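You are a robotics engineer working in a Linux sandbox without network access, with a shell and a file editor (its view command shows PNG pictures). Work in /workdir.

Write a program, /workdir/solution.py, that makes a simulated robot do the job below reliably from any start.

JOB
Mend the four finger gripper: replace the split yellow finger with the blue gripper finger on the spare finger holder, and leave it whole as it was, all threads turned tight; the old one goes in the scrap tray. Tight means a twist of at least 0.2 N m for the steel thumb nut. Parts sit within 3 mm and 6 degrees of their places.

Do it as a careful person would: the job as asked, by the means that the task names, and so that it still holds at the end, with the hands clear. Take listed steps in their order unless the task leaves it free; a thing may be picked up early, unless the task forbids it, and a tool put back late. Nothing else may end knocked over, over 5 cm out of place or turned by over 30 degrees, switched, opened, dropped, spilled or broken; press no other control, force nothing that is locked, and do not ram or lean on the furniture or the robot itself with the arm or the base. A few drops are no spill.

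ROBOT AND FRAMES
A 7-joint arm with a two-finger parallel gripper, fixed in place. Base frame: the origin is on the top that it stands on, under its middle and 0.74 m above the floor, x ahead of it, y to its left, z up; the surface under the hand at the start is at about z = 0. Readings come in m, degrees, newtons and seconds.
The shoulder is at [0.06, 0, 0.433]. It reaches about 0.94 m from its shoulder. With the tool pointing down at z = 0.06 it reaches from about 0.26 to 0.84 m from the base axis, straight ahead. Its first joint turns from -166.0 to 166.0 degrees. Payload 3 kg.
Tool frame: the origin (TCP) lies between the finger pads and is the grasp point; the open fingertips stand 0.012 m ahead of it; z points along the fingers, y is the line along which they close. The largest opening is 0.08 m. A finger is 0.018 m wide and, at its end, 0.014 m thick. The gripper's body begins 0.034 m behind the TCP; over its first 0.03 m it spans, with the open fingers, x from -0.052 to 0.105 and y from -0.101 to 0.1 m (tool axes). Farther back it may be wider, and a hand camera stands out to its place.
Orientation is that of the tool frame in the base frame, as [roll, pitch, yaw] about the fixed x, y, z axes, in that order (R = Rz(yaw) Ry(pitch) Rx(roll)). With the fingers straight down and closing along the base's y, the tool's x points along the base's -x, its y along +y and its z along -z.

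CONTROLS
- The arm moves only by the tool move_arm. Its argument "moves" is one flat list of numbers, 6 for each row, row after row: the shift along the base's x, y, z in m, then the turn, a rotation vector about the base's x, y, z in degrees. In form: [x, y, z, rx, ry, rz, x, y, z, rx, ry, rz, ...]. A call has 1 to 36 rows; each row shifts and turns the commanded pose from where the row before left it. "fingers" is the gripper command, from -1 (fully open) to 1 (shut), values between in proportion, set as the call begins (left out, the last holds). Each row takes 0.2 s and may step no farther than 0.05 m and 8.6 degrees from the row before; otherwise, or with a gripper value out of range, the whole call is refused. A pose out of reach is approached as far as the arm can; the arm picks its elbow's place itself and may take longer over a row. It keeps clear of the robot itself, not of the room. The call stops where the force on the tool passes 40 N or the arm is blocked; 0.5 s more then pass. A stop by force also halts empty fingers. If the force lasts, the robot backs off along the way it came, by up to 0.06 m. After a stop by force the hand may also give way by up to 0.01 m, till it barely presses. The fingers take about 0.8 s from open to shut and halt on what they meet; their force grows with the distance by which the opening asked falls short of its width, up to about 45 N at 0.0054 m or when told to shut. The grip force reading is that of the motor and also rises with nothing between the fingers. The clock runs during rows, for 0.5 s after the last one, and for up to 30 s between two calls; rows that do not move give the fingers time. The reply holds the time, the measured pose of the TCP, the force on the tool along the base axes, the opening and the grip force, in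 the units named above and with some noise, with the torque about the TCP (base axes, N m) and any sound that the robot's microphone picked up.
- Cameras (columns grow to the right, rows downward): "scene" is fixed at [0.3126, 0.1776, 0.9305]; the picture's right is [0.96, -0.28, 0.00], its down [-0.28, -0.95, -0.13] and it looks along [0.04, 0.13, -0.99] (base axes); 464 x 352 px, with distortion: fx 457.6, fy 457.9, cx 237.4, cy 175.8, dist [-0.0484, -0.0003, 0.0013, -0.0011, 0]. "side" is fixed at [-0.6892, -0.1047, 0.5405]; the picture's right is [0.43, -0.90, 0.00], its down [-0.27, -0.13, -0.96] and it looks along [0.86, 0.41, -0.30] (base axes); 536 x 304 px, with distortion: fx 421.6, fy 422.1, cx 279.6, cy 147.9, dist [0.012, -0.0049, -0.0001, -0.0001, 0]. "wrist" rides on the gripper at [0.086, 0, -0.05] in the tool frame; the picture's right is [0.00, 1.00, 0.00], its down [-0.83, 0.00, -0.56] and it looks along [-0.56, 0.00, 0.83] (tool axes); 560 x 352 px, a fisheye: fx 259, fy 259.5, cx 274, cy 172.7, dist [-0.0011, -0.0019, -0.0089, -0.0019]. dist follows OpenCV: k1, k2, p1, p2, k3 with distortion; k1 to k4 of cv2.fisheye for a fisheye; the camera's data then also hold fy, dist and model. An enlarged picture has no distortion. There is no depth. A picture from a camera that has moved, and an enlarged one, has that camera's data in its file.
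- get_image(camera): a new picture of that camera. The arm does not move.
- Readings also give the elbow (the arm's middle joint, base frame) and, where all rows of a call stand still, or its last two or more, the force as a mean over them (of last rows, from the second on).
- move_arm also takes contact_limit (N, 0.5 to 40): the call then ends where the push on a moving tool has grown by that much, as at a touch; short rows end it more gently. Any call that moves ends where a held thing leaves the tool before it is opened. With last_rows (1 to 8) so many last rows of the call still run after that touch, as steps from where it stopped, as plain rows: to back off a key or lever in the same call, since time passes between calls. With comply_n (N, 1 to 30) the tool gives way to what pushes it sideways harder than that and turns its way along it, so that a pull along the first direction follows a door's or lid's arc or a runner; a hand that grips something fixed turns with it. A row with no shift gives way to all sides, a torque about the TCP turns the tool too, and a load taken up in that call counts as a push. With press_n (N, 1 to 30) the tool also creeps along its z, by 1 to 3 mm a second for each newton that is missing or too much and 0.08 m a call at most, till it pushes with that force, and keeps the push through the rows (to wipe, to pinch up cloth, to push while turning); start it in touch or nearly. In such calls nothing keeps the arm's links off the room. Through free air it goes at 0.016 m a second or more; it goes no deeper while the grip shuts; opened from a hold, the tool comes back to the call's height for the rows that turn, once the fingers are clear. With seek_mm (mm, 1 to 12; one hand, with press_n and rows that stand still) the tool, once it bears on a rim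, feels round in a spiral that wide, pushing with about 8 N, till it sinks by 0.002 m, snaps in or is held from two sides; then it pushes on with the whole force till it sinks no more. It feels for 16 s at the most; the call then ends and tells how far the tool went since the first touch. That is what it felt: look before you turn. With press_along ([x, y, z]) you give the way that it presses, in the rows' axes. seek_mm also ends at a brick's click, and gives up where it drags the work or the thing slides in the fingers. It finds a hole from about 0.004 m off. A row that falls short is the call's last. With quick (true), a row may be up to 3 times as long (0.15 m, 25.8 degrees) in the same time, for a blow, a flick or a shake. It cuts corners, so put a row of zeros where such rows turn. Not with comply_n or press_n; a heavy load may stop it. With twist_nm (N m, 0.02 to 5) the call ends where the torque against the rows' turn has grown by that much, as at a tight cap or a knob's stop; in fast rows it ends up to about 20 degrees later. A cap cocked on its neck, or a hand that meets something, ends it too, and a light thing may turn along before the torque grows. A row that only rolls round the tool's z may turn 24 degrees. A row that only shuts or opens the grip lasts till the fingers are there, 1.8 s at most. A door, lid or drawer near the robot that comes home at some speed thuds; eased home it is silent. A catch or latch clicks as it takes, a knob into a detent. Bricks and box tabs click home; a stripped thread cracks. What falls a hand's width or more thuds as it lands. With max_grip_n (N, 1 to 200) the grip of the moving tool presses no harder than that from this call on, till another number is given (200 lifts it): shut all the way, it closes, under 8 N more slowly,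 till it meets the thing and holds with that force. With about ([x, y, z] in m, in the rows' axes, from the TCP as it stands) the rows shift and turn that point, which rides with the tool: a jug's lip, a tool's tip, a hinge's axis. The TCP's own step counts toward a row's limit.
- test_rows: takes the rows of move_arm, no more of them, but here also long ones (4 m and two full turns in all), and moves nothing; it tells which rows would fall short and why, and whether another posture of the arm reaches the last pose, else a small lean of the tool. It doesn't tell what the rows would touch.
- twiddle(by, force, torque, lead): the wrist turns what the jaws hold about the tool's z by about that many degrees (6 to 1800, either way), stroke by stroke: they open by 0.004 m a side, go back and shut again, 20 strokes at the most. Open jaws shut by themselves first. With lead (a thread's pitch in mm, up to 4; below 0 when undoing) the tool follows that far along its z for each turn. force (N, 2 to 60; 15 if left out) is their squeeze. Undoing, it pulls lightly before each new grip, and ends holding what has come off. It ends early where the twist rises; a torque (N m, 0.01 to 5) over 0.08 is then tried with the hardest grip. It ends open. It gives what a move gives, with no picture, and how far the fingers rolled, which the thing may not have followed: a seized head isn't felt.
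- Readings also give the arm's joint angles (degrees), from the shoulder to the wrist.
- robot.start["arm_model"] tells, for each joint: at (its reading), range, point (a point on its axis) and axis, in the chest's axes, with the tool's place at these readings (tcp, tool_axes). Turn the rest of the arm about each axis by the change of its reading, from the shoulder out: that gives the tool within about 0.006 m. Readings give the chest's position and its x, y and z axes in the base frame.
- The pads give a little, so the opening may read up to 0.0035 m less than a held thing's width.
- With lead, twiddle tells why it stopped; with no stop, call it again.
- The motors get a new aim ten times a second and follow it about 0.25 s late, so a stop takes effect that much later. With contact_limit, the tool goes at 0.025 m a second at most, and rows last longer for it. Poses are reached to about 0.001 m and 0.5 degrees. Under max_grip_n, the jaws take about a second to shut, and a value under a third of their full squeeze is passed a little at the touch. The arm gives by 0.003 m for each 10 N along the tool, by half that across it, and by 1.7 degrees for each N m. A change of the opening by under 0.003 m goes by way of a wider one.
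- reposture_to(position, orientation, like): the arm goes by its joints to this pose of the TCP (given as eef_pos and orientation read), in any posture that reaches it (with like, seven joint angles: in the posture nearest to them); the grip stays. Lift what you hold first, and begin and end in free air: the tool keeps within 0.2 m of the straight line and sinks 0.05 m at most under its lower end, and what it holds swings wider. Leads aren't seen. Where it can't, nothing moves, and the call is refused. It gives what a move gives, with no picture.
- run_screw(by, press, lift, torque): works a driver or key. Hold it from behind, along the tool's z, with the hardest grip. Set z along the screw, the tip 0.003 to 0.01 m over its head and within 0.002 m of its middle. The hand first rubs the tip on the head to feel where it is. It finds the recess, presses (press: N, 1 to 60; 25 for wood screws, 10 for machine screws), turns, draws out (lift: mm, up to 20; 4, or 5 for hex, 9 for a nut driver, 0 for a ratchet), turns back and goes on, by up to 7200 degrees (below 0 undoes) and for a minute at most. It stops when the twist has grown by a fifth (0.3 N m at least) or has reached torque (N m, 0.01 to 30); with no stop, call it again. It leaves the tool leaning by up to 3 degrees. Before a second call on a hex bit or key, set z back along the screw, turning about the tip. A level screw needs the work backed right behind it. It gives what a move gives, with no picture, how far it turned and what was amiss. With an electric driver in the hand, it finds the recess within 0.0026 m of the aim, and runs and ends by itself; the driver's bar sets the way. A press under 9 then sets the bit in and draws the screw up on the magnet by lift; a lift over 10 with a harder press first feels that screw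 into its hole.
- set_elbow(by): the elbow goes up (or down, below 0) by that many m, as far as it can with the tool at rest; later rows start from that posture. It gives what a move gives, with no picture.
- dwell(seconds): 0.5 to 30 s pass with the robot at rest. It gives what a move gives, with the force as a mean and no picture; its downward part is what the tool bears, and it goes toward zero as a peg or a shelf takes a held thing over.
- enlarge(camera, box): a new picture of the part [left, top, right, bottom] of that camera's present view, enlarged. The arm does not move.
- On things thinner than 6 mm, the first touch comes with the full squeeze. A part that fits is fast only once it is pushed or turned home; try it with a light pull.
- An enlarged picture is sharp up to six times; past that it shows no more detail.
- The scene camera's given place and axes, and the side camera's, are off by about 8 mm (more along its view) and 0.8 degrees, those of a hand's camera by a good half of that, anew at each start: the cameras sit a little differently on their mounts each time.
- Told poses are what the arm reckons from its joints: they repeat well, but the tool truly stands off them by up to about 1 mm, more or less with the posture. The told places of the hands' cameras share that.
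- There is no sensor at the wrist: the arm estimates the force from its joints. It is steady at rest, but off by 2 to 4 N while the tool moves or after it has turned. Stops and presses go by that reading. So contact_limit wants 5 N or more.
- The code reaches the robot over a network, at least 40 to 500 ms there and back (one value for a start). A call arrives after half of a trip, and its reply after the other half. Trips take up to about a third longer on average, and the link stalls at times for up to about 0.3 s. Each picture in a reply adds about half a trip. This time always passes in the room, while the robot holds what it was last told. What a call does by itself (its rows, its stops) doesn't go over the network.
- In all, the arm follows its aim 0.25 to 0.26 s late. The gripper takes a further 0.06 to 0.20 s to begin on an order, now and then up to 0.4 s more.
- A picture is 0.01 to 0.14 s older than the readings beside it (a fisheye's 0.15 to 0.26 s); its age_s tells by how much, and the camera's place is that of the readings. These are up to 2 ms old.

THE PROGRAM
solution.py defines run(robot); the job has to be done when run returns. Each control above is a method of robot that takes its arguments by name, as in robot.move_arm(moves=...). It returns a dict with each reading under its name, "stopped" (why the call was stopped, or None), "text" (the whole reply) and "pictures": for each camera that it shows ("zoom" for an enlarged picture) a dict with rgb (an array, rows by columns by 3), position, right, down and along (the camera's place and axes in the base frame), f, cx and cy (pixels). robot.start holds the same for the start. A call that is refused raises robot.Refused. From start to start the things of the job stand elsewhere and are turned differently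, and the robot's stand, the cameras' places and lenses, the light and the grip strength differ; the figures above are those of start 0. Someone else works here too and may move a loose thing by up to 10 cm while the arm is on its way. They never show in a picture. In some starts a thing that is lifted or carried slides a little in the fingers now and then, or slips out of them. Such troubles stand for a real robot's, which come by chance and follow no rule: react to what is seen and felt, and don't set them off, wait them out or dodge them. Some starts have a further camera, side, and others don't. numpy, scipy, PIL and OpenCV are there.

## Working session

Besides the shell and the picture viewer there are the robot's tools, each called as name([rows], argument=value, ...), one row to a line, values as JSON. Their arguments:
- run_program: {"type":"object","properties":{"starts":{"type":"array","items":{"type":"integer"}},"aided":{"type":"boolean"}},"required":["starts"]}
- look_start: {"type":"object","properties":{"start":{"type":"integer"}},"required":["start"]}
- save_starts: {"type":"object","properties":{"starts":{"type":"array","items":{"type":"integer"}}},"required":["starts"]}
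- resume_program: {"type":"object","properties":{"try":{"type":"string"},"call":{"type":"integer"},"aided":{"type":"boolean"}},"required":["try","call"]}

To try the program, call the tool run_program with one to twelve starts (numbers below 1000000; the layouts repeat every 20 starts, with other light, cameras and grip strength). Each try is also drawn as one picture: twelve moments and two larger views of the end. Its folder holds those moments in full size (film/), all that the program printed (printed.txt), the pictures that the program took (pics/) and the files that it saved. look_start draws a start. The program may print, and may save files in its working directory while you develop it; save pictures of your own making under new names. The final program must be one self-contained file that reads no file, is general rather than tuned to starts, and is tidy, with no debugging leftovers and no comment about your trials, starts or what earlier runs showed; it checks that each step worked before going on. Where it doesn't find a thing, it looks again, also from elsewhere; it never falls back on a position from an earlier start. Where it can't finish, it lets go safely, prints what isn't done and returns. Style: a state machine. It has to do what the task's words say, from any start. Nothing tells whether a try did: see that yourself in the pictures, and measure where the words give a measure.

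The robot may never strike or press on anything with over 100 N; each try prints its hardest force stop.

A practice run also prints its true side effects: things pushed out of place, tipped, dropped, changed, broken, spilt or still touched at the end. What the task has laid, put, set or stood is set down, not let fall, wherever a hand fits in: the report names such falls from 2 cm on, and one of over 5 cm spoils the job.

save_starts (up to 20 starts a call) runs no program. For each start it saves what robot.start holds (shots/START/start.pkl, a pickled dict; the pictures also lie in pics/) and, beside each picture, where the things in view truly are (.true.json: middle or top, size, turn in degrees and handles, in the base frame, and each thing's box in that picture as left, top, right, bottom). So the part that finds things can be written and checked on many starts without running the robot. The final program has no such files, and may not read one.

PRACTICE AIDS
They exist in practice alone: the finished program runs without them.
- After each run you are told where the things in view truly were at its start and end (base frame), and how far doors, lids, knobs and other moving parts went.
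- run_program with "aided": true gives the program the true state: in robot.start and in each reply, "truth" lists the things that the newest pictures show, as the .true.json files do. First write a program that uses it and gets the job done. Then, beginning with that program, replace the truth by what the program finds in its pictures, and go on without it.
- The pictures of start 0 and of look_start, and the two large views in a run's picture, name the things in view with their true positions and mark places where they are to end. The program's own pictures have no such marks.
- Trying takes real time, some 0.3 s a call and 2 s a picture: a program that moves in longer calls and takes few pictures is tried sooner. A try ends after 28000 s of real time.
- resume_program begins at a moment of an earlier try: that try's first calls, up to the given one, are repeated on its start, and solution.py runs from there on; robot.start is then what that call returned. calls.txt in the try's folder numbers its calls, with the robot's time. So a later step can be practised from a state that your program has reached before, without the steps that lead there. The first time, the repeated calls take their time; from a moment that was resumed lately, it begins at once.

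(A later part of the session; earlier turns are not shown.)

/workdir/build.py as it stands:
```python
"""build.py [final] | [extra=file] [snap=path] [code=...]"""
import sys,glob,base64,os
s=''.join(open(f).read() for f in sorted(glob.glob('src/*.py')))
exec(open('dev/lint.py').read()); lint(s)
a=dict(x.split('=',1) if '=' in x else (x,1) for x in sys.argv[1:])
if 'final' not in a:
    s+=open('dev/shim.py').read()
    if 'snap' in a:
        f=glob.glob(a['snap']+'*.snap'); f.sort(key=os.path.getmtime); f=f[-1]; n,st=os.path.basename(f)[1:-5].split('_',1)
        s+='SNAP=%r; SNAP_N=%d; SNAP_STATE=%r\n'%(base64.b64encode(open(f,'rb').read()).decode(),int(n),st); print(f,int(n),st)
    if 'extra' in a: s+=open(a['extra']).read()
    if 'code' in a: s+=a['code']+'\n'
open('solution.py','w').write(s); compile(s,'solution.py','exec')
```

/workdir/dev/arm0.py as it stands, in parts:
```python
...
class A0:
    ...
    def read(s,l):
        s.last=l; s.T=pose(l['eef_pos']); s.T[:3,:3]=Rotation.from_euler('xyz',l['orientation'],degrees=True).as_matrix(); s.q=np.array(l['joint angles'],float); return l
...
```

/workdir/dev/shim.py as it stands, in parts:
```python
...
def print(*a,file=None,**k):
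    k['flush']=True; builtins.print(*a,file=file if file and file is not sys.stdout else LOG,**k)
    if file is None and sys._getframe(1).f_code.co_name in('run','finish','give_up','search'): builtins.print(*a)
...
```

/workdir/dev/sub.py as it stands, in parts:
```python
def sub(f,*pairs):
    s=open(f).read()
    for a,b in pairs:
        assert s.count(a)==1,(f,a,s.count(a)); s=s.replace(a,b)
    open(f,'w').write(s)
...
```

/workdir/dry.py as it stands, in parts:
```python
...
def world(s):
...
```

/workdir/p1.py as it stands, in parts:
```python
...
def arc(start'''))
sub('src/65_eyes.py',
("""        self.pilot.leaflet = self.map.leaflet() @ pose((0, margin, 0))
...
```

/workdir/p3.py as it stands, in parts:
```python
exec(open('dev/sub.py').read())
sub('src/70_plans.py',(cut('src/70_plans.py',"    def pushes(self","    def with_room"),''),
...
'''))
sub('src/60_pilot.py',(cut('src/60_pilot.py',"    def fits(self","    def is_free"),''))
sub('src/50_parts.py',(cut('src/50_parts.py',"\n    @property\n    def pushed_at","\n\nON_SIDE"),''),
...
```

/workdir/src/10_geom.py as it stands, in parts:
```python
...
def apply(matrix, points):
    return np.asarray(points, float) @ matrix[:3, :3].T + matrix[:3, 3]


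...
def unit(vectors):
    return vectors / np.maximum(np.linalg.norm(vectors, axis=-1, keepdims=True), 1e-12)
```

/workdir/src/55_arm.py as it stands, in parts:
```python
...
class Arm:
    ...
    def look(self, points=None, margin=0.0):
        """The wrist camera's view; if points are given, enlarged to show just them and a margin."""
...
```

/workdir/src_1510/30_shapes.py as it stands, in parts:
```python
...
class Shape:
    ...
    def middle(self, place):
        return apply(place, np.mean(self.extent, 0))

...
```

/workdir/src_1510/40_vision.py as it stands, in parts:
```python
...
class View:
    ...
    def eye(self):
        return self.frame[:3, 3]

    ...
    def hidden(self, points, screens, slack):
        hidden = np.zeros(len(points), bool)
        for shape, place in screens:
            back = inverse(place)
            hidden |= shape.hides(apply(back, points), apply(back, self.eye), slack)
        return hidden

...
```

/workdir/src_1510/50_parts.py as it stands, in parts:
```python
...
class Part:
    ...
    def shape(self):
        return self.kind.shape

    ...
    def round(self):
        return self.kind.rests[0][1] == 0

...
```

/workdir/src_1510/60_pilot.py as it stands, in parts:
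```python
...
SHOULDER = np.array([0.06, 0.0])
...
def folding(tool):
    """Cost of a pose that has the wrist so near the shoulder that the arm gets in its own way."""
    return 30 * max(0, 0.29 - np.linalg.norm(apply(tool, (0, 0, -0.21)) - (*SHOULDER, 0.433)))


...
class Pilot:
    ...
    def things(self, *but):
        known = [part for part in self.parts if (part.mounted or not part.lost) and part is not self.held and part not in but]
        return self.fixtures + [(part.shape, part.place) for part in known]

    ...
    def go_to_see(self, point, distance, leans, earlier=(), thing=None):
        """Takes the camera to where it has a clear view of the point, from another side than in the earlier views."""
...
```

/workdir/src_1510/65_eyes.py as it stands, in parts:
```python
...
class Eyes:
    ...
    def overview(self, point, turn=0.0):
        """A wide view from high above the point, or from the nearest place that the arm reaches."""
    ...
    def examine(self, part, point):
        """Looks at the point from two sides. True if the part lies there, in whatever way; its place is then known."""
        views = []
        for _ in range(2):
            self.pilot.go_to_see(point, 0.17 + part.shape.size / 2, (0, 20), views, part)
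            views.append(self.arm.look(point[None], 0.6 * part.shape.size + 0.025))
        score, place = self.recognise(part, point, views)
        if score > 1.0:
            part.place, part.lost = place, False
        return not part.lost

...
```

```bash
cd /workdir; cat > t95.py <<'E'
exec(open('dry.py').read().split("if __name__")[0]); V=False
var=sys.argv[1]
dd=lambda tool:np.linalg.norm(apply(tool,(0,0,-0.21))-(*SHOULDER,0.433))
LE=(0,20); CAL=[(35,),(0,),(20,),(5,)]
if var=='A': folding=lambda t:30*max(0,0.29-dd(t))
if var=='B': folding=lambda t:np.interp(dd(t),(0.15,0.25,0.39),(5,1.2,0)); LE=(0,20,-20)
if var=='C': folding=lambda t:np.interp(dd(t),(0.15,0.25,0.40),(6,2.2,0)); LE=(0,20,-20,35)
if var=='D': folding=lambda t:np.interp(dd(t),(0.15,0.25,0.40),(6,2.2,0)); LE=(0,20,-20)
tot=[]
for s in range(20):
    job,R,B=world(s); p=job.pilot; a=job.arm; out=[]; R.reps=0
    for x,y,t in ((0.16,0.08,-25),(0.1,-0.05,20),(-0.12,-0.04,0),(-0.1,0.1,-25)): job.eyes.overview(apply(B,(x,y,0)),t)
    def see(pt,dist,leans,views,th=None):
        r=R.reps; p.go_to_see(pt,dist,leans,views,th); v=a.look(); lk=max([unit(pt-v.eye)@unit(pt-o.eye) for o in views],default=0); views.append(v)
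        hid=v.hidden(pt+0.012*np.vstack([np.eye(3),-np.eye(3)[:2]]),p.things(th),0).mean()
        out.append((a.joints[3],abs(a.joints[2]),R.reps>r,lk,dd(a.tool),np.degrees(np.arcsin(a.tool[2,0])),hid,np.linalg.norm(pt-v.eye)))
    views=[]
    for l in CAL: see(apply(B,(0,0,0.08)),0.22,l,views)
    for part in (job.tray,job.parts[1]):
        views=[]; part.lost=True
        for _ in range(2): see(part.shape.middle(part.place),0.17+part.shape.size/2,LE,views,part)
        part.lost=False
    O=np.array(out); tot.append(O)
    print(s,'q4',O[:,0].round().astype(int),'j3',O[:,1].round().astype(int),'lean',O[4:,5].round().astype(int),'chg',int(O[:,2].sum()),'like %.2f %.2f %.2f'%(O[3,3],O[5,3],O[7,3]),'hid',O[6:,6],flush=True)
T=np.vstack(tot); print(var,'q4>160',(T[:,0]>160).sum(),'j3>45',(T[:,1]>45).sum(),'changes',T[:,2].sum(),'like>0.9',(T[:,3]>0.9).sum(),'d<.25',(T[:,4]<0.25).sum())
E
export OMP_NUM_THREADS=1 OPENBLAS_NUM_THREADS=1; timeout 280 python3 t95.py A > o1.txt 2>&1 & timeout 280 python3 t95.py D > o2.txt 2>&1; wait; cat o1.txt o2.txt
```

```text
0 q4 [131 158 164 166 147 138 159 161] j3 [ 2  8  7  9  6 16 61 61] lean [0 0 0 0] chg 2 like 0.87 0.79 0.44 hid [0. 0.]
1 q4 [132 164 163 163  89  93 159 160] j3 [ 9 10  2  9  5 52 54 10] lean [ 0  0 20  0] chg 0 like 0.89 0.79 0.76 hid [0. 0.]
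2 q4 [110 154 131 147  79  96 160 167] j3 [11 13 13 18 15  3  7 11] lean [ 0  0 20  0] chg 0 like 0.89 0.79 0.66 hid [0. 0.]
3 q4 [132 165 146 159 112 115 160 161] j3 [  9  89  94  89 115   4   7  99] lean [20  0 20  0] chg 4 like 0.89 0.77 0.77 hid [0. 0.]
4 q4 [132 166 147 164 112 117 152 155] j3 [  6  84  98  81 110   1   4  13] lean [20  0  0  0] chg 2 like 0.89 0.77 0.79 hid [0. 0.]
5 q4 [121 163 140 154  71  84 167 167] j3 [ 8 10  9 23 16 34 32 32] lean [ 0  0 20 20] chg 0 like 0.88 0.79 1.00 hid [0. 0.]
6 q4 [122 163 141 155 116 127 164 165] j3 [22 27 25 44 32 20 20 26] lean [ 0  0 20  0] chg 0 like 0.88 0.79 0.77 hid [0. 0.]
7 q4 [122 163 141 156 126 137 160 167] j3 [ 5  4  5  6  7  5 14 18] lean [ 0  0 20  0] chg 0 like 0.89 0.79 0.66 hid [0. 0.]
8 q4 [110 154 131 147  72  94 120 111] j3 [14 16 16  8  2 15 17  3] lean [0 0 0 0] chg 0 like 0.87 0.79 0.79 hid [0. 0.]
9 q4 [110 154 130 143  95 108 163 162] j3 [23 27 26 49 38 27 26 39] lean [ 0  0 20  0] chg 0 like 0.88 0.79 0.77 hid [0. 0.]
10 q4 [122 164 141 155 112 119 167 166] j3 [ 7  8  7 22 17 37 17 96] lean [ 0  0 20  0] chg 1 like 0.88 0.79 0.66 hid [0. 0.]
11 q4 [132 165 146 162 111 105 166 158] j3 [ 19  88  97  88 109 114  96  99] lean [20  0  0  0] chg 1 like 0.89 0.70 0.79 hid [0. 0.]
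12 q4 [132 165 146 162 112 105 166 166] j3 [  5  87  97  88 109 114  87  87] lean [20  0 20 20] chg 1 like 0.89 0.70 1.00 hid [0. 0.]
13 q4 [122 163 141 155  73  82 167 167] j3 [12 13 14  1  0 47 82 82] lean [ 0  0 20 20] chg 1 like 0.88 0.79 1.00 hid [0. 0.]
14 q4 [132 165 146 158 112 115 155 160] j3 [ 16  89  94  90 112   4   0   7] lean [20  0  0  0] chg 3 like 0.89 0.77 0.79 hid [0. 0.]
15 q4 [111 155 131 147  72  95 152 164] j3 [ 7  8  8 15 14  2  5  9] lean [ 0  0 20  0] chg 0 like 0.87 0.79 0.77 hid [0. 0.]
16 q4 [110 154 130 145  96  79 142 156] j3 [11 13 13 15  8 36 40 33] lean [20  0 20  0] chg 0 like 0.88 0.77 0.77 hid [0. 0.]
17 q4 [111 154 131 147  72  95 167 161] j3 [ 9 10 10  3  2 11 13 10] lean [0 0 0 0] chg 0 like 0.88 0.79 0.79 hid [0. 0.]
18 q4 [122 164 141 155  72  82 133 143] j3 [16 17 18  4  2 48 56 48] lean [0 0 0 0] chg 0 like 0.88 0.79 0.79 hid [0. 0.]
19 q4 [110 154 131 147 111  98 164 166] j3 [ 12  15  14   7   1  12 101  68] lean [ 0  0  0 20] chg 1 like 0.87 0.79 0.77 hid [0. 0.]
A q4>160 43 j3>45 41 changes 16.0 like>0.9 23 d<.25 2
0 q4 [131 158 152 166 147 138 160 151] j3 [ 2  8  7 10  7 17 44 51] lean [  0   0 -20 -20] chg 0 like 0.94 0.79 0.88 hid [0. 0.]
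1 q4 [132 158 152 164 102  88 141 141] j3 [ 9  1  2  6  0 14 26 32] lean [  0   0 -20 -20] chg 0 like 0.89 0.79 0.57 hid [0. 0.]
2 q4 [110 154 131 147  79  96 160 148] j3 [11 13 13 18 15  3  7 17] lean [  0   0  20 -20] chg 0 like 0.89 0.79 0.37 hid [0. 0.]
3 q4 [132 159 152 164 102  89 142 146] j3 [ 9  0  1  6  1 14 14 10] lean [  0   0 -20 -20] chg 0 like 0.89 0.79 0.88 hid [0. 0.]
4 q4 [132 163 151 165 110 120 154 151] j3 [ 6  7 14 16  8 22 28 38] lean [0 0 0 0] chg 0 like 0.87 0.79 0.79 hid [0. 0.]
5 q4 [121 163 140 154  71  84 152 147] j3 [ 8 10  9 23 16 34 36 46] lean [  0   0 -20 -20] chg 0 like 0.88 0.79 0.57 hid [0. 0.]
6 q4 [122 163 141 155 116 102 144 146] j3 [22 27 25 44 32 37 52 47] lean [  0 -20 -20 -20] chg 0 like 0.88 0.64 0.57 hid [0. 0.]
7 q4 [122 157 150 155 110 115 148 139] j3 [ 5  8 11  6  5 47 56 50] lean [  0   0 -20 -20] chg 1 like 0.88 0.79 0.57 hid [0. 0.]
8 q4 [110 154 131 147  72  94 120 111] j3 [14 16 16  8  2 15 17  3] lean [0 0 0 0] chg 0 like 0.87 0.79 0.79 hid [0. 0.]
9 q4 [110 154 130 143  95 108 149 138] j3 [23 27 26 49 38 27 58 56] lean [  0   0 -20 -20] chg 0 like 0.88 0.79 0.57 hid [0. 0.]
10 q4 [122 164 141 155 112 119 152 146] j3 [ 7  8  7 22 17 37 69 71] lean [  0   0 -20 -20] chg 0 like 0.88 0.79 0.57 hid [0. 0.]
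11 q4 [132 164 151 165 109 119 156 151] j3 [19 21 29 31 18 31 58 73] lean [  0   0  20 -20] chg 0 like 0.87 0.79 0.63 hid [0. 0.]
12 q4 [132 164 151 165 109 120 149 149] j3 [ 5  6  2  4  0 13 59 59] lean [  0   0 -20 -20] chg 0 like 0.87 0.79 1.00 hid [0. 0.]
13 q4 [122 163 141 155  73  82 154 161] j3 [12 13 14  1  0 47 10 20] lean [  0   0 -20 -20] chg 0 like 0.88 0.79 0.57 hid [0. 0.]
14 q4 [132 158 152 165 101  88 145 144] j3 [16 29 29 22 20 32 41 54] lean [0 0 0 0] chg 0 like 0.89 0.79 0.79 hid [0. 0.]
15 q4 [111 155 131 147  72  95 152 150] j3 [ 7  8  8 15 14  2  5 69] lean [  0   0  20 -20] chg 0 like 0.87 0.79 0.52 hid [0. 0.]
16 q4 [110 154 130 145  96  79 142 120] j3 [11 13 13 15  8 36 40  6] lean [ 20   0  20 -20] chg 0 like 0.88 0.77 0.52 hid [0. 0.]
17 q4 [111 154 131 147  72  95 145 144] j3 [ 9 10 10  3  2 11 11 63] lean [  0   0  20 -20] chg 0 like 0.88 0.79 0.51 hid [0. 0.]
18 q4 [122 164 141 155  72  82 133 143] j3 [16 17 18  4  2 48 56 48] lean [0 0 0 0] chg 0 like 0.88 0.79 0.79 hid [0. 0.]
19 q4 [110 154 131 147 111  98 147 155] j3 [12 15 14  7  1 12 13 70] lean [  0   0 -20 -20] chg 1 like 0.87 0.79 0.57 hid [0. 0.]
D q4>160 18 j3>45 24 changes 2.0 like>0.9 22 d<.25 0
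```

```bash
cd /workdir; python3 - <<'E'
exec(open('dev/sub.py').read())
sub('src/60_pilot.py',("    return 30 * max(0, 0.29 - np.linalg.norm(apply(tool, (0, 0, -0.21)) - (*SHOULDER, 0.433)))","    return np.interp(np.linalg.norm(apply(tool, (0, 0, -0.21)) - (*SHOULDER, 0.433)), (0.15, 0.25, 0.4), (6, 2.2, 0))"))
sub('src/65_eyes.py',("part.shape.size / 2, (0, 20), views, part)","part.shape.size / 2, (0, 20, -20), views, part)"))
E
python3 build.py && rm -rf src_1510 && cp -r src src_1530
```

```text
unused names []
unused members []
longest line 148
```

run_program(starts=[520,523,524,525,528,529,530,531,532,533,534,539])

```text
start 520: the program ran to its end; ended at 2471 s after 1402 calls; force stops 0; side effects: none; picture: runs/052_start520/film.png
truly, at the start (base frame, m): blue gripper finger middle [0.262, 0.318, 0.115], turned 135.0 degrees; blue gripper finger middle [0.244, 0.136, 0.049], turned -9.0 degrees; blue gripper finger middle [0.297, 0.283, 0.115], turned -45.0 degrees; blue gripper finger middle [0.269, 0.255, 0.115], turned -45.0 degrees; retainer plate middle [0.265, 0.286, 0.076], turned -135.0 degrees; red spacer middle [0.313, 0.334, 0.085], turned -135.0 degrees; red spacer middle [0.217, 0.238, 0.085], turned -135.0 degrees; steel thumb nut middle [0.313, 0.334, 0.097], turned -135.0 degrees; steel thumb nut middle [0.217, 0.238, 0.097], turned -135.0 degrees; split yellow finger middle [0.233, 0.29, 0.115], turned 135.0 degrees; mend scrap top [0.393, 0.389, 0.004], turned 142.0 degrees; gripper leaflet middle [0.464, 0.142, 0.133], turned -138.0 degrees; scrap tray middle [0.393, 0.389, 0.015], turned 142.0 degrees
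truly, at the end (base frame, m): blue gripper finger middle [0.262, 0.318, 0.115], turned 135.0 degrees; blue gripper finger middle [0.233, 0.29, 0.115], turned 136.0 degrees; blue gripper finger middle [0.297, 0.283, 0.115], turned -45.0 degrees; blue gripper finger middle [0.269, 0.255, 0.115], turned -45.0 degrees; retainer plate middle [0.265, 0.286, 0.076], turned -135.0 degrees; red spacer middle [0.314, 0.334, 0.085], turned -100.0 degrees; red spacer middle [0.217, 0.238, 0.085], turned 157.0 degrees; steel thumb nut middle [0.313, 0.334, 0.097], turned 166.0 degrees; steel thumb nut middle [0.217, 0.238, 0.097], turned 115.0 degrees; split yellow finger middle [0.394, 0.389, 0.053], turned 139.0 degrees; mend scrap top [0.393, 0.389, 0.004], turned 142.0 degrees; gripper leaflet middle [0.464, 0.142, 0.133], turned -138.0 degrees; scrap tray middle [0.393, 0.389, 0.015], turned 142.0 degrees; spare finger holder middle [0.025, 0.187, 0.007], turned -135.0 degrees; stock carton middle [0.689, 0.286, 0.035], turned -138.0 degrees; stock carton middle [0.265, -0.138, 0.03], turned -134.0 degrees
insert: the spare blue finger does not come to rest on its seat
insert: the spare blue finger does not go in
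insert: the spare blue finger does not go in
insert: the spare blue finger does not go in
insert: the spare blue finger does not go in
Done: the spare finger is in, both nuts are tight and the split finger is in the scrap tray.

start 523: the program ran to its end; ended at 1979 s after 936 calls; force stops 0; side effects: none; picture: runs/052_start523/film.png
truly, at the start (base frame, m): blue gripper finger middle [0.332, 0.247, 0.115], turned 135.0 degrees; blue gripper finger middle [0.342, 0.106, 0.049], turned 106.0 degrees; blue gripper finger middle [0.368, 0.212, 0.115], turned -45.0 degrees; blue gripper finger middle [0.339, 0.184, 0.115], turned -45.0 degrees; retainer plate middle [0.336, 0.216, 0.076], turned -135.0 degrees; red spacer middle [0.384, 0.264, 0.085], turned -135.0 degrees; red spacer middle [0.288, 0.168, 0.085], turned -135.0 degrees; steel thumb nut middle [0.384, 0.264, 0.097], turned -135.0 degrees; steel thumb nut middle [0.288, 0.168, 0.097], turned -135.0 degrees; split yellow finger middle [0.304, 0.219, 0.115], turned 135.0 degrees; mend scrap top [0.555, 0.407, 0.004], turned -135.0 degrees; scrap tray middle [0.555, 0.407, 0.015], turned -135.0 degrees; gripper leaflet middle [0.527, 0.063, 0.133], turned -134.0 degrees
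truly, at the end (base frame, m): blue gripper finger middle [0.333, 0.247, 0.115], turned 135.0 degrees; blue gripper finger middle [0.304, 0.219, 0.115], turned 134.0 degrees; blue gripper finger middle [0.368, 0.212, 0.115], turned -45.0 degrees; blue gripper finger middle [0.34, 0.184, 0.115], turned -45.0 degrees; retainer plate middle [0.336, 0.215, 0.076], turned -135.0 degrees; red spacer middle [0.384, 0.263, 0.085], turned -162.0 degrees; red spacer middle [0.288, 0.167, 0.085], turned -18.0 degrees; steel thumb nut middle [0.384, 0.264, 0.097], turned -166.0 degrees; steel thumb nut middle [0.288, 0.168, 0.097], turned -142.0 degrees; split yellow finger middle [0.557, 0.405, 0.053], turned 135.0 degrees; mend scrap top [0.555, 0.406, 0.004], turned -135.0 degrees; scrap tray middle [0.555, 0.406, 0.015], turned -135.0 degrees; stock carton middle [0.76, 0.216, 0.035], turned -138.0 degrees; gripper leaflet middle [0.527, 0.063, 0.133], turned -134.0 degrees; stock carton middle [0.804, 0.26, 0.025], turned -133.0 degrees; stock carton middle [0.848, 0.303, 0.03], turned -135.0 degrees
Done: the spare finger is in, both nuts are tight and the split finger is in the scrap tray.

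start 524: the program ran to its end; ended at 2053 s after 1013 calls; force stops 0; side effects: none; picture: runs/052_start524/film.png
truly, at the start (base frame, m): blue gripper finger middle [0.332, 0.247, 0.115], turned 135.0 degrees; blue gripper finger middle [0.335, 0.348, 0.049], turned 76.0 degrees; blue gripper finger middle [0.368, 0.212, 0.115], turned -45.0 degrees; blue gripper finger middle [0.339, 0.184, 0.115], turned -45.0 degrees; retainer plate middle [0.336, 0.216, 0.076], turned -135.0 degrees; red spacer middle [0.384, 0.264, 0.085], turned -135.0 degrees; red spacer middle [0.288, 0.168, 0.085], turned -135.0 degrees; steel thumb nut middle [0.384, 0.264, 0.097], turned -135.0 degrees; steel thumb nut middle [0.288, 0.168, 0.097], turned -135.0 degrees; split yellow finger middle [0.304, 0.219, 0.115], turned 135.0 degrees; mend scrap top [0.555, 0.407, 0.004], turned -135.0 degrees
truly, at the end (base frame, m): blue gripper finger middle [0.333, 0.247, 0.115], turned 135.0 degrees; blue gripper finger middle [0.304, 0.219, 0.115], turned 134.0 degrees; blue gripper finger middle [0.368, 0.212, 0.115], turned -45.0 degrees; blue gripper finger middle [0.34, 0.184, 0.115], turned -45.0 degrees; retainer plate middle [0.336, 0.215, 0.076], turned -135.0 degrees; red spacer middle [0.384, 0.263, 0.085], turned -138.0 degrees; red spacer middle [0.288, 0.167, 0.085], turned -136.0 degrees; steel thumb nut middle [0.384, 0.264, 0.097], turned 163.0 degrees; steel thumb nut middle [0.288, 0.168, 0.097], turned -137.0 degrees; split yellow finger middle [0.555, 0.406, 0.053], turned 135.0 degrees; mend scrap top [0.555, 0.407, 0.004], turned -135.0 degrees; scrap tray middle [0.555, 0.407, 0.015], turned -135.0 degrees; stock carton middle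 [0.76, 0.216, 0.035], turned -138.0 degrees; gripper leaflet middle [0.483, 0.043, 0.133], turned -132.0 degrees; stock carton middle [0.804, 0.26, 0.025], turned -133.0 degrees; stock carton middle [0.848, 0.303, 0.03], turned -135.0 degrees
Done: the spare finger is in, both nuts are tight and the split finger is in the scrap tray.

start 525: the program ran to its end; ended at 1897 s after 950 calls; force stops 0; side effects: none; picture: runs/052_start525/film.png
truly, at the start (base frame, m): blue gripper finger middle [0.297, 0.354, 0.115], turned 135.0 degrees; blue gripper finger middle [0.197, 0.221, 0.049], turned -48.0 degrees; blue gripper finger middle [0.332, 0.318, 0.115], turned -45.0 degrees; blue gripper finger middle [0.304, 0.29, 0.115], turned -45.0 degrees; retainer plate middle [0.301, 0.322, 0.076], turned -135.0 degrees; red spacer middle [0.349, 0.37, 0.085], turned -135.0 degrees; red spacer middle [0.252, 0.274, 0.085], turned -135.0 degrees; steel thumb nut middle [0.349, 0.37, 0.097], turned -135.0 degrees; steel thumb nut middle [0.252, 0.274, 0.097], turned -135.0 degrees; split yellow finger middle [0.269, 0.325, 0.115], turned 135.0 degrees; mend scrap top [0.52, 0.513, 0.004], turned -135.0 degrees; spare finger holder middle [0.06, 0.223, 0.007], turned -135.0 degrees; gripper leaflet middle [0.441, 0.147, 0.133], turned -142.0 degrees
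truly, at the end (base frame, m): blue gripper finger middle [0.297, 0.354, 0.115], turned 135.0 degrees; blue gripper finger middle [0.269, 0.325, 0.115], turned 134.0 degrees; blue gripper finger middle [0.332, 0.318, 0.115], turned -45.0 degrees; blue gripper finger middle [0.304, 0.29, 0.115], turned -45.0 degrees; retainer plate middle [0.301, 0.321, 0.076], turned -135.0 degrees; red spacer middle [0.349, 0.369, 0.085], turned -162.0 degrees; red spacer middle [0.253, 0.273, 0.085], turned -70.0 degrees; steel thumb nut middle [0.349, 0.37, 0.097], turned 161.0 degrees; steel thumb nut middle [0.252, 0.274, 0.097], turned 142.0 degrees; split yellow finger middle [0.522, 0.513, 0.053], turned 136.0 degrees; mend scrap top [0.52, 0.513, 0.004], turned -135.0 degrees; scrap tray middle [0.52, 0.513, 0.015], turned -135.0 degrees; stock carton middle [0.725, 0.322, 0.035], turned -138.0 degrees; stock carton middle [0.769, 0.366, 0.025], turned -133.0 degrees; stock carton middle [0.812, 0.409, 0.03], turned -135.0 degrees; gripper leaflet middle [0.441, 0.147, 0.133], turned -142.0 degrees
Done: the spare finger is in, both nuts are tight and the split finger is in the scrap tray.

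start 528: the program ran to its end; ended at 1799 s after 890 calls; force stops 0; side effects: none; picture: runs/052_start528/film.png
truly, at the start (base frame, m): blue gripper finger middle [0.368, 0.354, 0.115], turned 135.0 degrees; blue gripper finger middle [0.523, 0.401, 0.049], turned 12.0 degrees; blue gripper finger middle [0.403, 0.318, 0.115], turned -45.0 degrees; blue gripper finger middle [0.375, 0.29, 0.115], turned -45.0 degrees; retainer plate middle [0.371, 0.322, 0.076], turned -135.0 degrees; red spacer middle [0.419, 0.37, 0.085], turned -135.0 degrees; red spacer middle [0.323, 0.274, 0.085], turned -135.0 degrees; steel thumb nut middle [0.419, 0.37, 0.097], turned -135.0 degrees; steel thumb nut middle [0.323, 0.274, 0.097], turned -135.0 degrees; split yellow finger middle [0.339, 0.325, 0.115], turned 135.0 degrees; mend scrap top [0.59, 0.513, 0.004], turned -135.0 degrees; gripper leaflet middle [0.52, 0.141, 0.133], turned -134.0 degrees; stock carton middle [0.371, -0.103, 0.03], turned -134.0 degrees; stock carton middle [0.327, -0.146, 0.035], turned -136.0 degrees
truly, at the end (base frame, m): blue gripper finger middle [0.368, 0.354, 0.115], turned 135.0 degrees; blue gripper finger middle [0.339, 0.325, 0.115], turned 135.0 degrees; blue gripper finger middle [0.403, 0.318, 0.115], turned -45.0 degrees; blue gripper finger middle [0.375, 0.29, 0.115], turned -45.0 degrees; retainer plate middle [0.372, 0.321, 0.076], turned -135.0 degrees; red spacer middle [0.42, 0.369, 0.085], turned -135.0 degrees; red spacer middle [0.324, 0.273, 0.085], turned -171.0 degrees; steel thumb nut middle [0.419, 0.37, 0.097], turned -130.0 degrees; steel thumb nut middle [0.323, 0.274, 0.097], turned 70.0 degrees; split yellow finger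 middle [0.593, 0.511, 0.053], turned 136.0 degrees; mend scrap top [0.59, 0.513, 0.004], turned -135.0 degrees; scrap tray middle [0.59, 0.513, 0.015], turned -135.0 degrees; stock carton middle [0.795, 0.322, 0.035], turned -138.0 degrees; stock carton middle [0.839, 0.366, 0.025], turned -133.0 degrees; stock carton middle [0.883, 0.409, 0.03], turned -135.0 degrees; gripper leaflet middle [0.52, 0.141, 0.133], turned -134.0 degrees
Done: the spare finger is in, both nuts are tight and the split finger is in the scrap tray.

start 529: the program ran to its end; ended at 1859 s after 919 calls; force stops 0; side effects: none; picture: runs/052_start529/film.png
truly, at the start (base frame, m): blue gripper finger middle [0.332, 0.389, 0.115], turned 135.0 degrees; blue gripper finger middle [0.17, 0.305, 0.049], turned 74.0 degrees; blue gripper finger middle [0.368, 0.354, 0.115], turned -45.0 degrees; blue gripper finger middle [0.339, 0.325, 0.115], turned -45.0 degrees; retainer plate middle [0.336, 0.357, 0.076], turned -135.0 degrees; red spacer middle [0.384, 0.405, 0.085], turned -135.0 degrees; red spacer middle [0.288, 0.309, 0.085], turned -135.0 degrees; steel thumb nut middle [0.384, 0.405, 0.097], turned -135.0 degrees; steel thumb nut middle [0.288, 0.309, 0.097], turned -135.0 degrees; split yellow finger middle [0.304, 0.361, 0.115], turned 135.0 degrees; mend scrap top [0.455, 0.47, 0.004], turned -7.0 degrees; gripper leaflet middle [0.51, 0.186, 0.133], turned -135.0 degrees; scrap tray middle [0.455, 0.47, 0.015], turned -7.0 degrees; stock carton middle [0.76, 0.357, 0.035], turned -138.0 degrees; stock carton middle [0.804, 0.401, 0.025], turned -133.0 degrees
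truly, at the end (base frame, m): blue gripper finger middle [0.332, 0.389, 0.115], turned 135.0 degrees; blue gripper finger middle [0.305, 0.361, 0.115], turned 135.0 degrees; blue gripper finger middle [0.368, 0.353, 0.115], turned -45.0 degrees; blue gripper finger middle [0.34, 0.325, 0.115], turned -45.0 degrees; retainer plate middle [0.337, 0.357, 0.076], turned -135.0 degrees; red spacer middle [0.384, 0.405, 0.085], turned -134.0 degrees; red spacer middle [0.288, 0.309, 0.085], turned -164.0 degrees; steel thumb nut middle [0.384, 0.405, 0.098], turned 28.0 degrees; steel thumb nut middle [0.288, 0.309, 0.097], turned -37.0 degrees; split yellow finger middle [0.456, 0.467, 0.053], turned 136.0 degrees; mend scrap top [0.455, 0.469, 0.004], turned -7.0 degrees; scrap tray middle [0.455, 0.469, 0.015], turned -7.0 degrees; gripper leaflet middle [0.51, 0.186, 0.133], turned -135.0 degrees; stock carton middle [0.76, 0.357, 0.035], turned -138.0 degrees; stock carton middle [0.804, 0.401, 0.025], turned -133.0 degrees; stock carton middle [0.848, 0.445, 0.03], turned -135.0 degrees
Done: the spare finger is in, both nuts are tight and the split finger is in the scrap tray.

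start 530: the program ran to its end; ended at 1762 s after 982 calls; force stops 0; side effects: none; picture: runs/052_start530/film.png
truly, at the start (base frame, m): blue gripper finger middle [0.332, 0.318, 0.115], turned 135.0 degrees; blue gripper finger middle [0.077, 0.275, 0.049], turned -93.0 degrees; blue gripper finger middle [0.368, 0.283, 0.115], turned -45.0 degrees; blue gripper finger middle [0.339, 0.255, 0.115], turned -45.0 degrees; retainer plate middle [0.336, 0.286, 0.076], turned -135.0 degrees; red spacer middle [0.384, 0.334, 0.085], turned -135.0 degrees; red spacer middle [0.288, 0.238, 0.085], turned -135.0 degrees; steel thumb nut middle [0.384, 0.334, 0.097], turned -135.0 degrees; steel thumb nut middle [0.288, 0.238, 0.097], turned -135.0 degrees; split yellow finger middle [0.304, 0.29, 0.115], turned 135.0 degrees; mend scrap top [0.477, 0.361, 0.004], turned 147.0 degrees; spare finger holder middle [0.095, 0.187, 0.007], turned -135.0 degrees; gripper leaflet middle [0.522, 0.127, 0.133], turned -135.0 degrees; scrap tray middle [0.477, 0.361, 0.015], turned 147.0 degrees
truly, at the end (base frame, m): blue gripper finger middle [0.332, 0.318, 0.115], turned 135.0 degrees; blue gripper finger middle [0.304, 0.289, 0.115], turned 134.0 degrees; blue gripper finger middle [0.368, 0.283, 0.115], turned -45.0 degrees; blue gripper finger middle [0.34, 0.254, 0.115], turned -45.0 degrees; retainer plate middle [0.336, 0.286, 0.076], turned -135.0 degrees; red spacer middle [0.385, 0.334, 0.085], turned -136.0 degrees; red spacer middle [0.288, 0.238, 0.085], turned -136.0 degrees; steel thumb nut middle [0.384, 0.334, 0.097], turned -156.0 degrees; steel thumb nut middle [0.288, 0.238, 0.097], turned -166.0 degrees; split yellow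 finger middle [0.477, 0.36, 0.053], turned 136.0 degrees; mend scrap top [0.477, 0.361, 0.004], turned 147.0 degrees; scrap tray middle [0.477, 0.361, 0.015], turned 147.0 degrees; gripper leaflet middle [0.522, 0.127, 0.133], turned -135.0 degrees; stock carton middle [0.76, 0.286, 0.035], turned -138.0 degrees; stock carton middle [0.804, 0.33, 0.025], turned -133.0 degrees
Done: the spare finger is in, both nuts are tight and the split finger is in the scrap tray.

start 531: the program ran to its end; ended at 1805 s after 930 calls; force stops 0; side effects: none; picture: runs/052_start531/film.png
truly, at the start (base frame, m): blue gripper finger middle [0.332, 0.247, 0.115], turned 135.0 degrees; blue gripper finger middle [0.2, 0.291, 0.049], turned -169.0 degrees; blue gripper finger middle [0.368, 0.212, 0.115], turned -45.0 degrees; blue gripper finger middle [0.339, 0.184, 0.115], turned -45.0 degrees; retainer plate middle [0.336, 0.216, 0.076], turned -135.0 degrees; red spacer middle [0.384, 0.264, 0.085], turned -135.0 degrees; red spacer middle [0.288, 0.168, 0.085], turned -135.0 degrees; steel thumb nut middle [0.384, 0.264, 0.097], turned -135.0 degrees; steel thumb nut middle [0.288, 0.168, 0.097], turned -135.0 degrees; split yellow finger middle [0.304, 0.219, 0.115], turned 135.0 degrees; mend scrap top [0.555, 0.407, 0.004], turned -135.0 degrees; scrap tray middle [0.555, 0.407, 0.015], turned -135.0 degrees; gripper leaflet middle [0.491, 0.031, 0.133], turned -136.0 degrees
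truly, at the end (base frame, m): blue gripper finger middle [0.333, 0.247, 0.115], turned 135.0 degrees; blue gripper finger middle [0.305, 0.219, 0.115], turned 136.0 degrees; blue gripper finger middle [0.368, 0.212, 0.115], turned -45.0 degrees; blue gripper finger middle [0.339, 0.184, 0.115], turned -45.0 degrees; retainer plate middle [0.336, 0.216, 0.076], turned -135.0 degrees; red spacer middle [0.385, 0.263, 0.085], turned -136.0 degrees; red spacer middle [0.288, 0.167, 0.085], turned -16.0 degrees; steel thumb nut middle [0.384, 0.264, 0.097], turned 168.0 degrees; steel thumb nut middle [0.288, 0.168, 0.097], turned -126.0 degrees; split yellow finger middle [0.557, 0.405, 0.053], turned 135.0 degrees; mend scrap top [0.555, 0.407, 0.004], turned -135.0 degrees; scrap tray middle [0.555, 0.407, 0.015], turned -135.0 degrees; stock carton middle [0.76, 0.216, 0.035], turned -138.0 degrees; stock carton middle [0.804, 0.26, 0.025], turned -133.0 degrees; gripper leaflet middle [0.491, 0.031, 0.133], turned -136.0 degrees; stock carton middle [0.848, 0.303, 0.03], turned -135.0 degrees
truly, parts that move: door lever turns from 0 (shut) to 40 (open) degrees: -0 at the start, -0 to -0 on the way, -0 at the end
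insert: the spare blue finger does not come to rest on its seat
Done: the spare finger is in, both nuts are tight and the split finger is in the scrap tray.

start 532: the program ran to its end; ended at 1790 s after 991 calls; force stops 0; side effects: none; picture: runs/052_start532/film.png
truly, at the start (base frame, m): blue gripper finger middle [0.332, 0.247, 0.115], turned 135.0 degrees; blue gripper finger middle [0.29, 0.069, 0.049], turned -118.0 degrees; blue gripper finger middle [0.368, 0.212, 0.115], turned -45.0 degrees; blue gripper finger middle [0.339, 0.184, 0.115], turned -45.0 degrees; retainer plate middle [0.336, 0.216, 0.076], turned -135.0 degrees; red spacer middle [0.384, 0.264, 0.085], turned -135.0 degrees; red spacer middle [0.288, 0.168, 0.085], turned -135.0 degrees; steel thumb nut middle [0.384, 0.264, 0.097], turned -135.0 degrees; steel thumb nut middle [0.288, 0.168, 0.097], turned -135.0 degrees; split yellow finger middle [0.304, 0.219, 0.115], turned 135.0 degrees; mend scrap top [0.555, 0.407, 0.004], turned -135.0 degrees; gripper leaflet middle [0.506, 0.067, 0.133], turned -140.0 degrees; stock carton middle [0.336, -0.209, 0.03], turned -134.0 degrees; stock carton middle [0.76, 0.216, 0.035], turned -138.0 degrees
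truly, at the end (base frame, m): blue gripper finger middle [0.332, 0.247, 0.115], turned 135.0 degrees; blue gripper finger middle [0.305, 0.219, 0.115], turned 135.0 degrees; blue gripper finger middle [0.368, 0.212, 0.115], turned -45.0 degrees; blue gripper finger middle [0.34, 0.184, 0.115], turned -45.0 degrees; retainer plate middle [0.337, 0.216, 0.076], turned -135.0 degrees; red spacer middle [0.384, 0.263, 0.085], turned -166.0 degrees; red spacer middle [0.288, 0.168, 0.085], turned -135.0 degrees; steel thumb nut middle [0.384, 0.264, 0.097], turned 149.0 degrees; steel thumb nut middle [0.288, 0.168, 0.097], turned -129.0 degrees; split yellow finger middle [0.555, 0.406, 0.053], turned 136.0 degrees; mend scrap top [0.555, 0.407, 0.004], turned -135.0 degrees; scrap tray middle [0.555, 0.407, 0.015], turned -135.0 degrees; stock carton middle [0.76, 0.216, 0.035], turned -138.0 degrees; gripper leaflet middle [0.506, 0.067, 0.133], turned -140.0 degrees; stock carton middle [0.804, 0.26, 0.025], turned -133.0 degrees; stock carton middle [0.848, 0.303, 0.03], turned -135.0 degrees
Done: the spare finger is in, both nuts are tight and the split finger is in the scrap tray.

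start 533: the program ran to its end; ended at 1825 s after 955 calls; force stops 0; side effects: none; picture: runs/052_start533/film.png
truly, at the start (base frame, m): blue gripper finger middle [0.332, 0.318, 0.115], turned 135.0 degrees; blue gripper finger middle [0.18, 0.209, 0.049], turned 23.0 degrees; blue gripper finger middle [0.368, 0.283, 0.115], turned -45.0 degrees; blue gripper finger middle [0.339, 0.255, 0.115], turned -45.0 degrees; retainer plate middle [0.336, 0.286, 0.076], turned -135.0 degrees; red spacer middle [0.384, 0.334, 0.085], turned -135.0 degrees; red spacer middle [0.288, 0.238, 0.085], turned -135.0 degrees; steel thumb nut middle [0.384, 0.334, 0.097], turned -135.0 degrees; steel thumb nut middle [0.288, 0.238, 0.097], turned -135.0 degrees; split yellow finger middle [0.304, 0.29, 0.115], turned 135.0 degrees; mend scrap top [0.555, 0.477, 0.004], turned -135.0 degrees; gripper leaflet middle [0.447, 0.152, 0.133], turned -138.0 degrees; scrap tray middle [0.555, 0.477, 0.015], turned -135.0 degrees; spare finger holder middle [0.095, 0.187, 0.007], turned -135.0 degrees
truly, at the end (base frame, m): blue gripper finger middle [0.333, 0.318, 0.115], turned 135.0 degrees; blue gripper finger middle [0.304, 0.29, 0.115], turned 134.0 degrees; blue gripper finger middle [0.368, 0.283, 0.115], turned -45.0 degrees; blue gripper finger middle [0.34, 0.254, 0.115], turned -45.0 degrees; retainer plate middle [0.336, 0.286, 0.076], turned -135.0 degrees; red spacer middle [0.385, 0.334, 0.085], turned -136.0 degrees; red spacer middle [0.288, 0.238, 0.085], turned 163.0 degrees; steel thumb nut middle [0.384, 0.334, 0.097], turned -119.0 degrees; steel thumb nut middle [0.288, 0.238, 0.097], turned -126.0 degrees; split yellow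 finger middle [0.556, 0.476, 0.053], turned 135.0 degrees; mend scrap top [0.555, 0.477, 0.004], turned -135.0 degrees; scrap tray middle [0.555, 0.477, 0.015], turned -135.0 degrees; gripper leaflet middle [0.447, 0.152, 0.133], turned -138.0 degrees; stock carton middle [0.76, 0.286, 0.035], turned -138.0 degrees; stock carton middle [0.804, 0.33, 0.025], turned -133.0 degrees; stock carton middle [0.848, 0.374, 0.03], turned -135.0 degrees
set_down: the part slipped out of the jaws
Done: the spare finger is in, both nuts are tight and the split finger is in the scrap tray.

start 534: the program ran to its end; ended at 2025 s after 1051 calls; force stops 0; side effects: none; picture: runs/052_start534/film.png
truly, at the start (base frame, m): blue gripper finger middle [0.332, 0.247, 0.115], turned 135.0 degrees; blue gripper finger middle [0.274, 0.358, 0.049], turned -47.0 degrees; blue gripper finger middle [0.368, 0.212, 0.115], turned -45.0 degrees; blue gripper finger middle [0.339, 0.184, 0.115], turned -45.0 degrees; retainer plate middle [0.336, 0.216, 0.076], turned -135.0 degrees; red spacer middle [0.384, 0.264, 0.085], turned -135.0 degrees; red spacer middle [0.288, 0.168, 0.085], turned -135.0 degrees; steel thumb nut middle [0.384, 0.264, 0.097], turned -135.0 degrees; steel thumb nut middle [0.288, 0.168, 0.097], turned -135.0 degrees; split yellow finger middle [0.304, 0.219, 0.115], turned 135.0 degrees; mend scrap top [0.555, 0.407, 0.004], turned -135.0 degrees; gripper leaflet middle [0.464, 0.038, 0.133], turned -136.0 degrees; stock carton middle [0.336, -0.209, 0.03], turned -134.0 degrees; stock carton middle [0.292, -0.252, 0.035], turned -136.0 degrees; stock carton middle [0.248, -0.296, 0.025], turned -138.0 degrees
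truly, at the end (base frame, m): blue gripper finger middle [0.333, 0.247, 0.115], turned 135.0 degrees; blue gripper finger middle [0.304, 0.219, 0.115], turned 135.0 degrees; blue gripper finger middle [0.368, 0.212, 0.115], turned -45.0 degrees; blue gripper finger middle [0.34, 0.184, 0.115], turned -45.0 degrees; retainer plate middle [0.337, 0.215, 0.076], turned -135.0 degrees; red spacer middle [0.384, 0.263, 0.085], turned -136.0 degrees; red spacer middle [0.288, 0.167, 0.085], turned -136.0 degrees; steel thumb nut middle [0.384, 0.264, 0.097], turned 168.0 degrees; steel thumb nut middle [0.288, 0.168, 0.097], turned -161.0 degrees; split yellow finger middle [0.556, 0.406, 0.053], turned 135.0 degrees; mend scrap top [0.555, 0.407, 0.004], turned -135.0 degrees; scrap tray middle [0.555, 0.407, 0.015], turned -135.0 degrees; stock carton middle [0.76, 0.216, 0.035], turned -138.0 degrees; stock carton middle [0.804, 0.26, 0.025], turned -133.0 degrees; gripper leaflet middle [0.464, 0.038, 0.133], turned -136.0 degrees; stock carton middle [0.848, 0.303, 0.03], turned -135.0 degrees
insert: the arm fell short of its aim
carry: the arm fell short of its aim
Done: the spare finger is in, both nuts are tight and the split finger is in the scrap tray.

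start 539: the program ran to its end; ended at 986 s after 472 calls; force stops 0; side effects: none; picture: runs/052_start539/film.png
truly, at the start (base frame, m): blue gripper finger middle [0.368, 0.354, 0.115], turned 135.0 degrees; blue gripper finger middle [0.306, 0.153, 0.049], turned -153.0 degrees; blue gripper finger middle [0.403, 0.318, 0.115], turned -45.0 degrees; blue gripper finger middle [0.375, 0.29, 0.115], turned -45.0 degrees; retainer plate middle [0.371, 0.322, 0.076], turned -135.0 degrees; red spacer middle [0.419, 0.37, 0.085], turned -135.0 degrees; red spacer middle [0.323, 0.274, 0.085], turned -135.0 degrees; steel thumb nut middle [0.419, 0.37, 0.097], turned -135.0 degrees; steel thumb nut middle [0.323, 0.274, 0.097], turned -135.0 degrees; split yellow finger middle [0.339, 0.325, 0.115], turned 135.0 degrees; mend scrap top [0.489, 0.436, 0.004], turned -39.0 degrees; gripper leaflet middle [0.526, 0.158, 0.133], turned -130.0 degrees; stock carton middle [0.371, -0.103, 0.03], turned -134.0 degrees; stock carton middle [0.327, -0.146, 0.035], turned -136.0 degrees; stock carton middle [0.284, -0.19, 0.025], turned -138.0 degrees; stock carton middle [0.24, -0.234, 0.03], turned -133.0 degrees
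truly, at the end (base frame, m): blue gripper finger middle [0.367, 0.354, 0.115], turned 135.0 degrees; blue gripper finger middle [0.306, 0.153, 0.049], turned -153.0 degrees; blue gripper finger middle [0.403, 0.318, 0.115], turned -45.0 degrees; blue gripper finger middle [0.375, 0.29, 0.115], turned -45.0 degrees; retainer plate middle [0.286, 0.435, 0.004], turned -135.0 degrees; red spacer middle [0.553, 0.535, 0.005], turned -135.0 degrees; red spacer middle [0.231, 0.265, 0.005], turned -134.0 degrees; steel thumb nut middle [0.398, 0.548, 0.008], turned -112.0 degrees; steel thumb nut middle [0.173, 0.321, 0.008], turned -106.0 degrees; split yellow finger middle [0.427, 0.378, 0.013], turned 45.0 degrees; mend scrap top [0.49, 0.436, 0.004], turned -39.0 degrees
carry: the part slipped out of the jaws
reach: the arm has no way to get there
reach: the arm has no way to get there
reach: the arm has no way to get there
reach: the arm has no way to get there
reach: the arm has no way to get there
reach: the arm has no way to get there
reach: the arm has no way to get there
reach: the arm has no way to get there
reach: the arm has no way to get there
reach: the arm has no way to get there
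reach: the arm has no way to get there
reach: the arm has no way to get there
reach: the arm has no way to get there
reach: the arm has no way to get there
reach: the arm has no way to get there
reach: the arm has no way to get there
reach: the arm has no way to get there
reach: the arm has no way to get there
reach: the arm has no way to get there
reach: the arm has no way to get there
reach: the arm has no way to get there
reach: the arm has no way to get there
reach: the arm has no way to get there
reach: the arm has no way to get there
Not done: split yellow finger, spare blue finger, retainer plate, far spacer, near spacer, near thumb nut, far thumb nut
```

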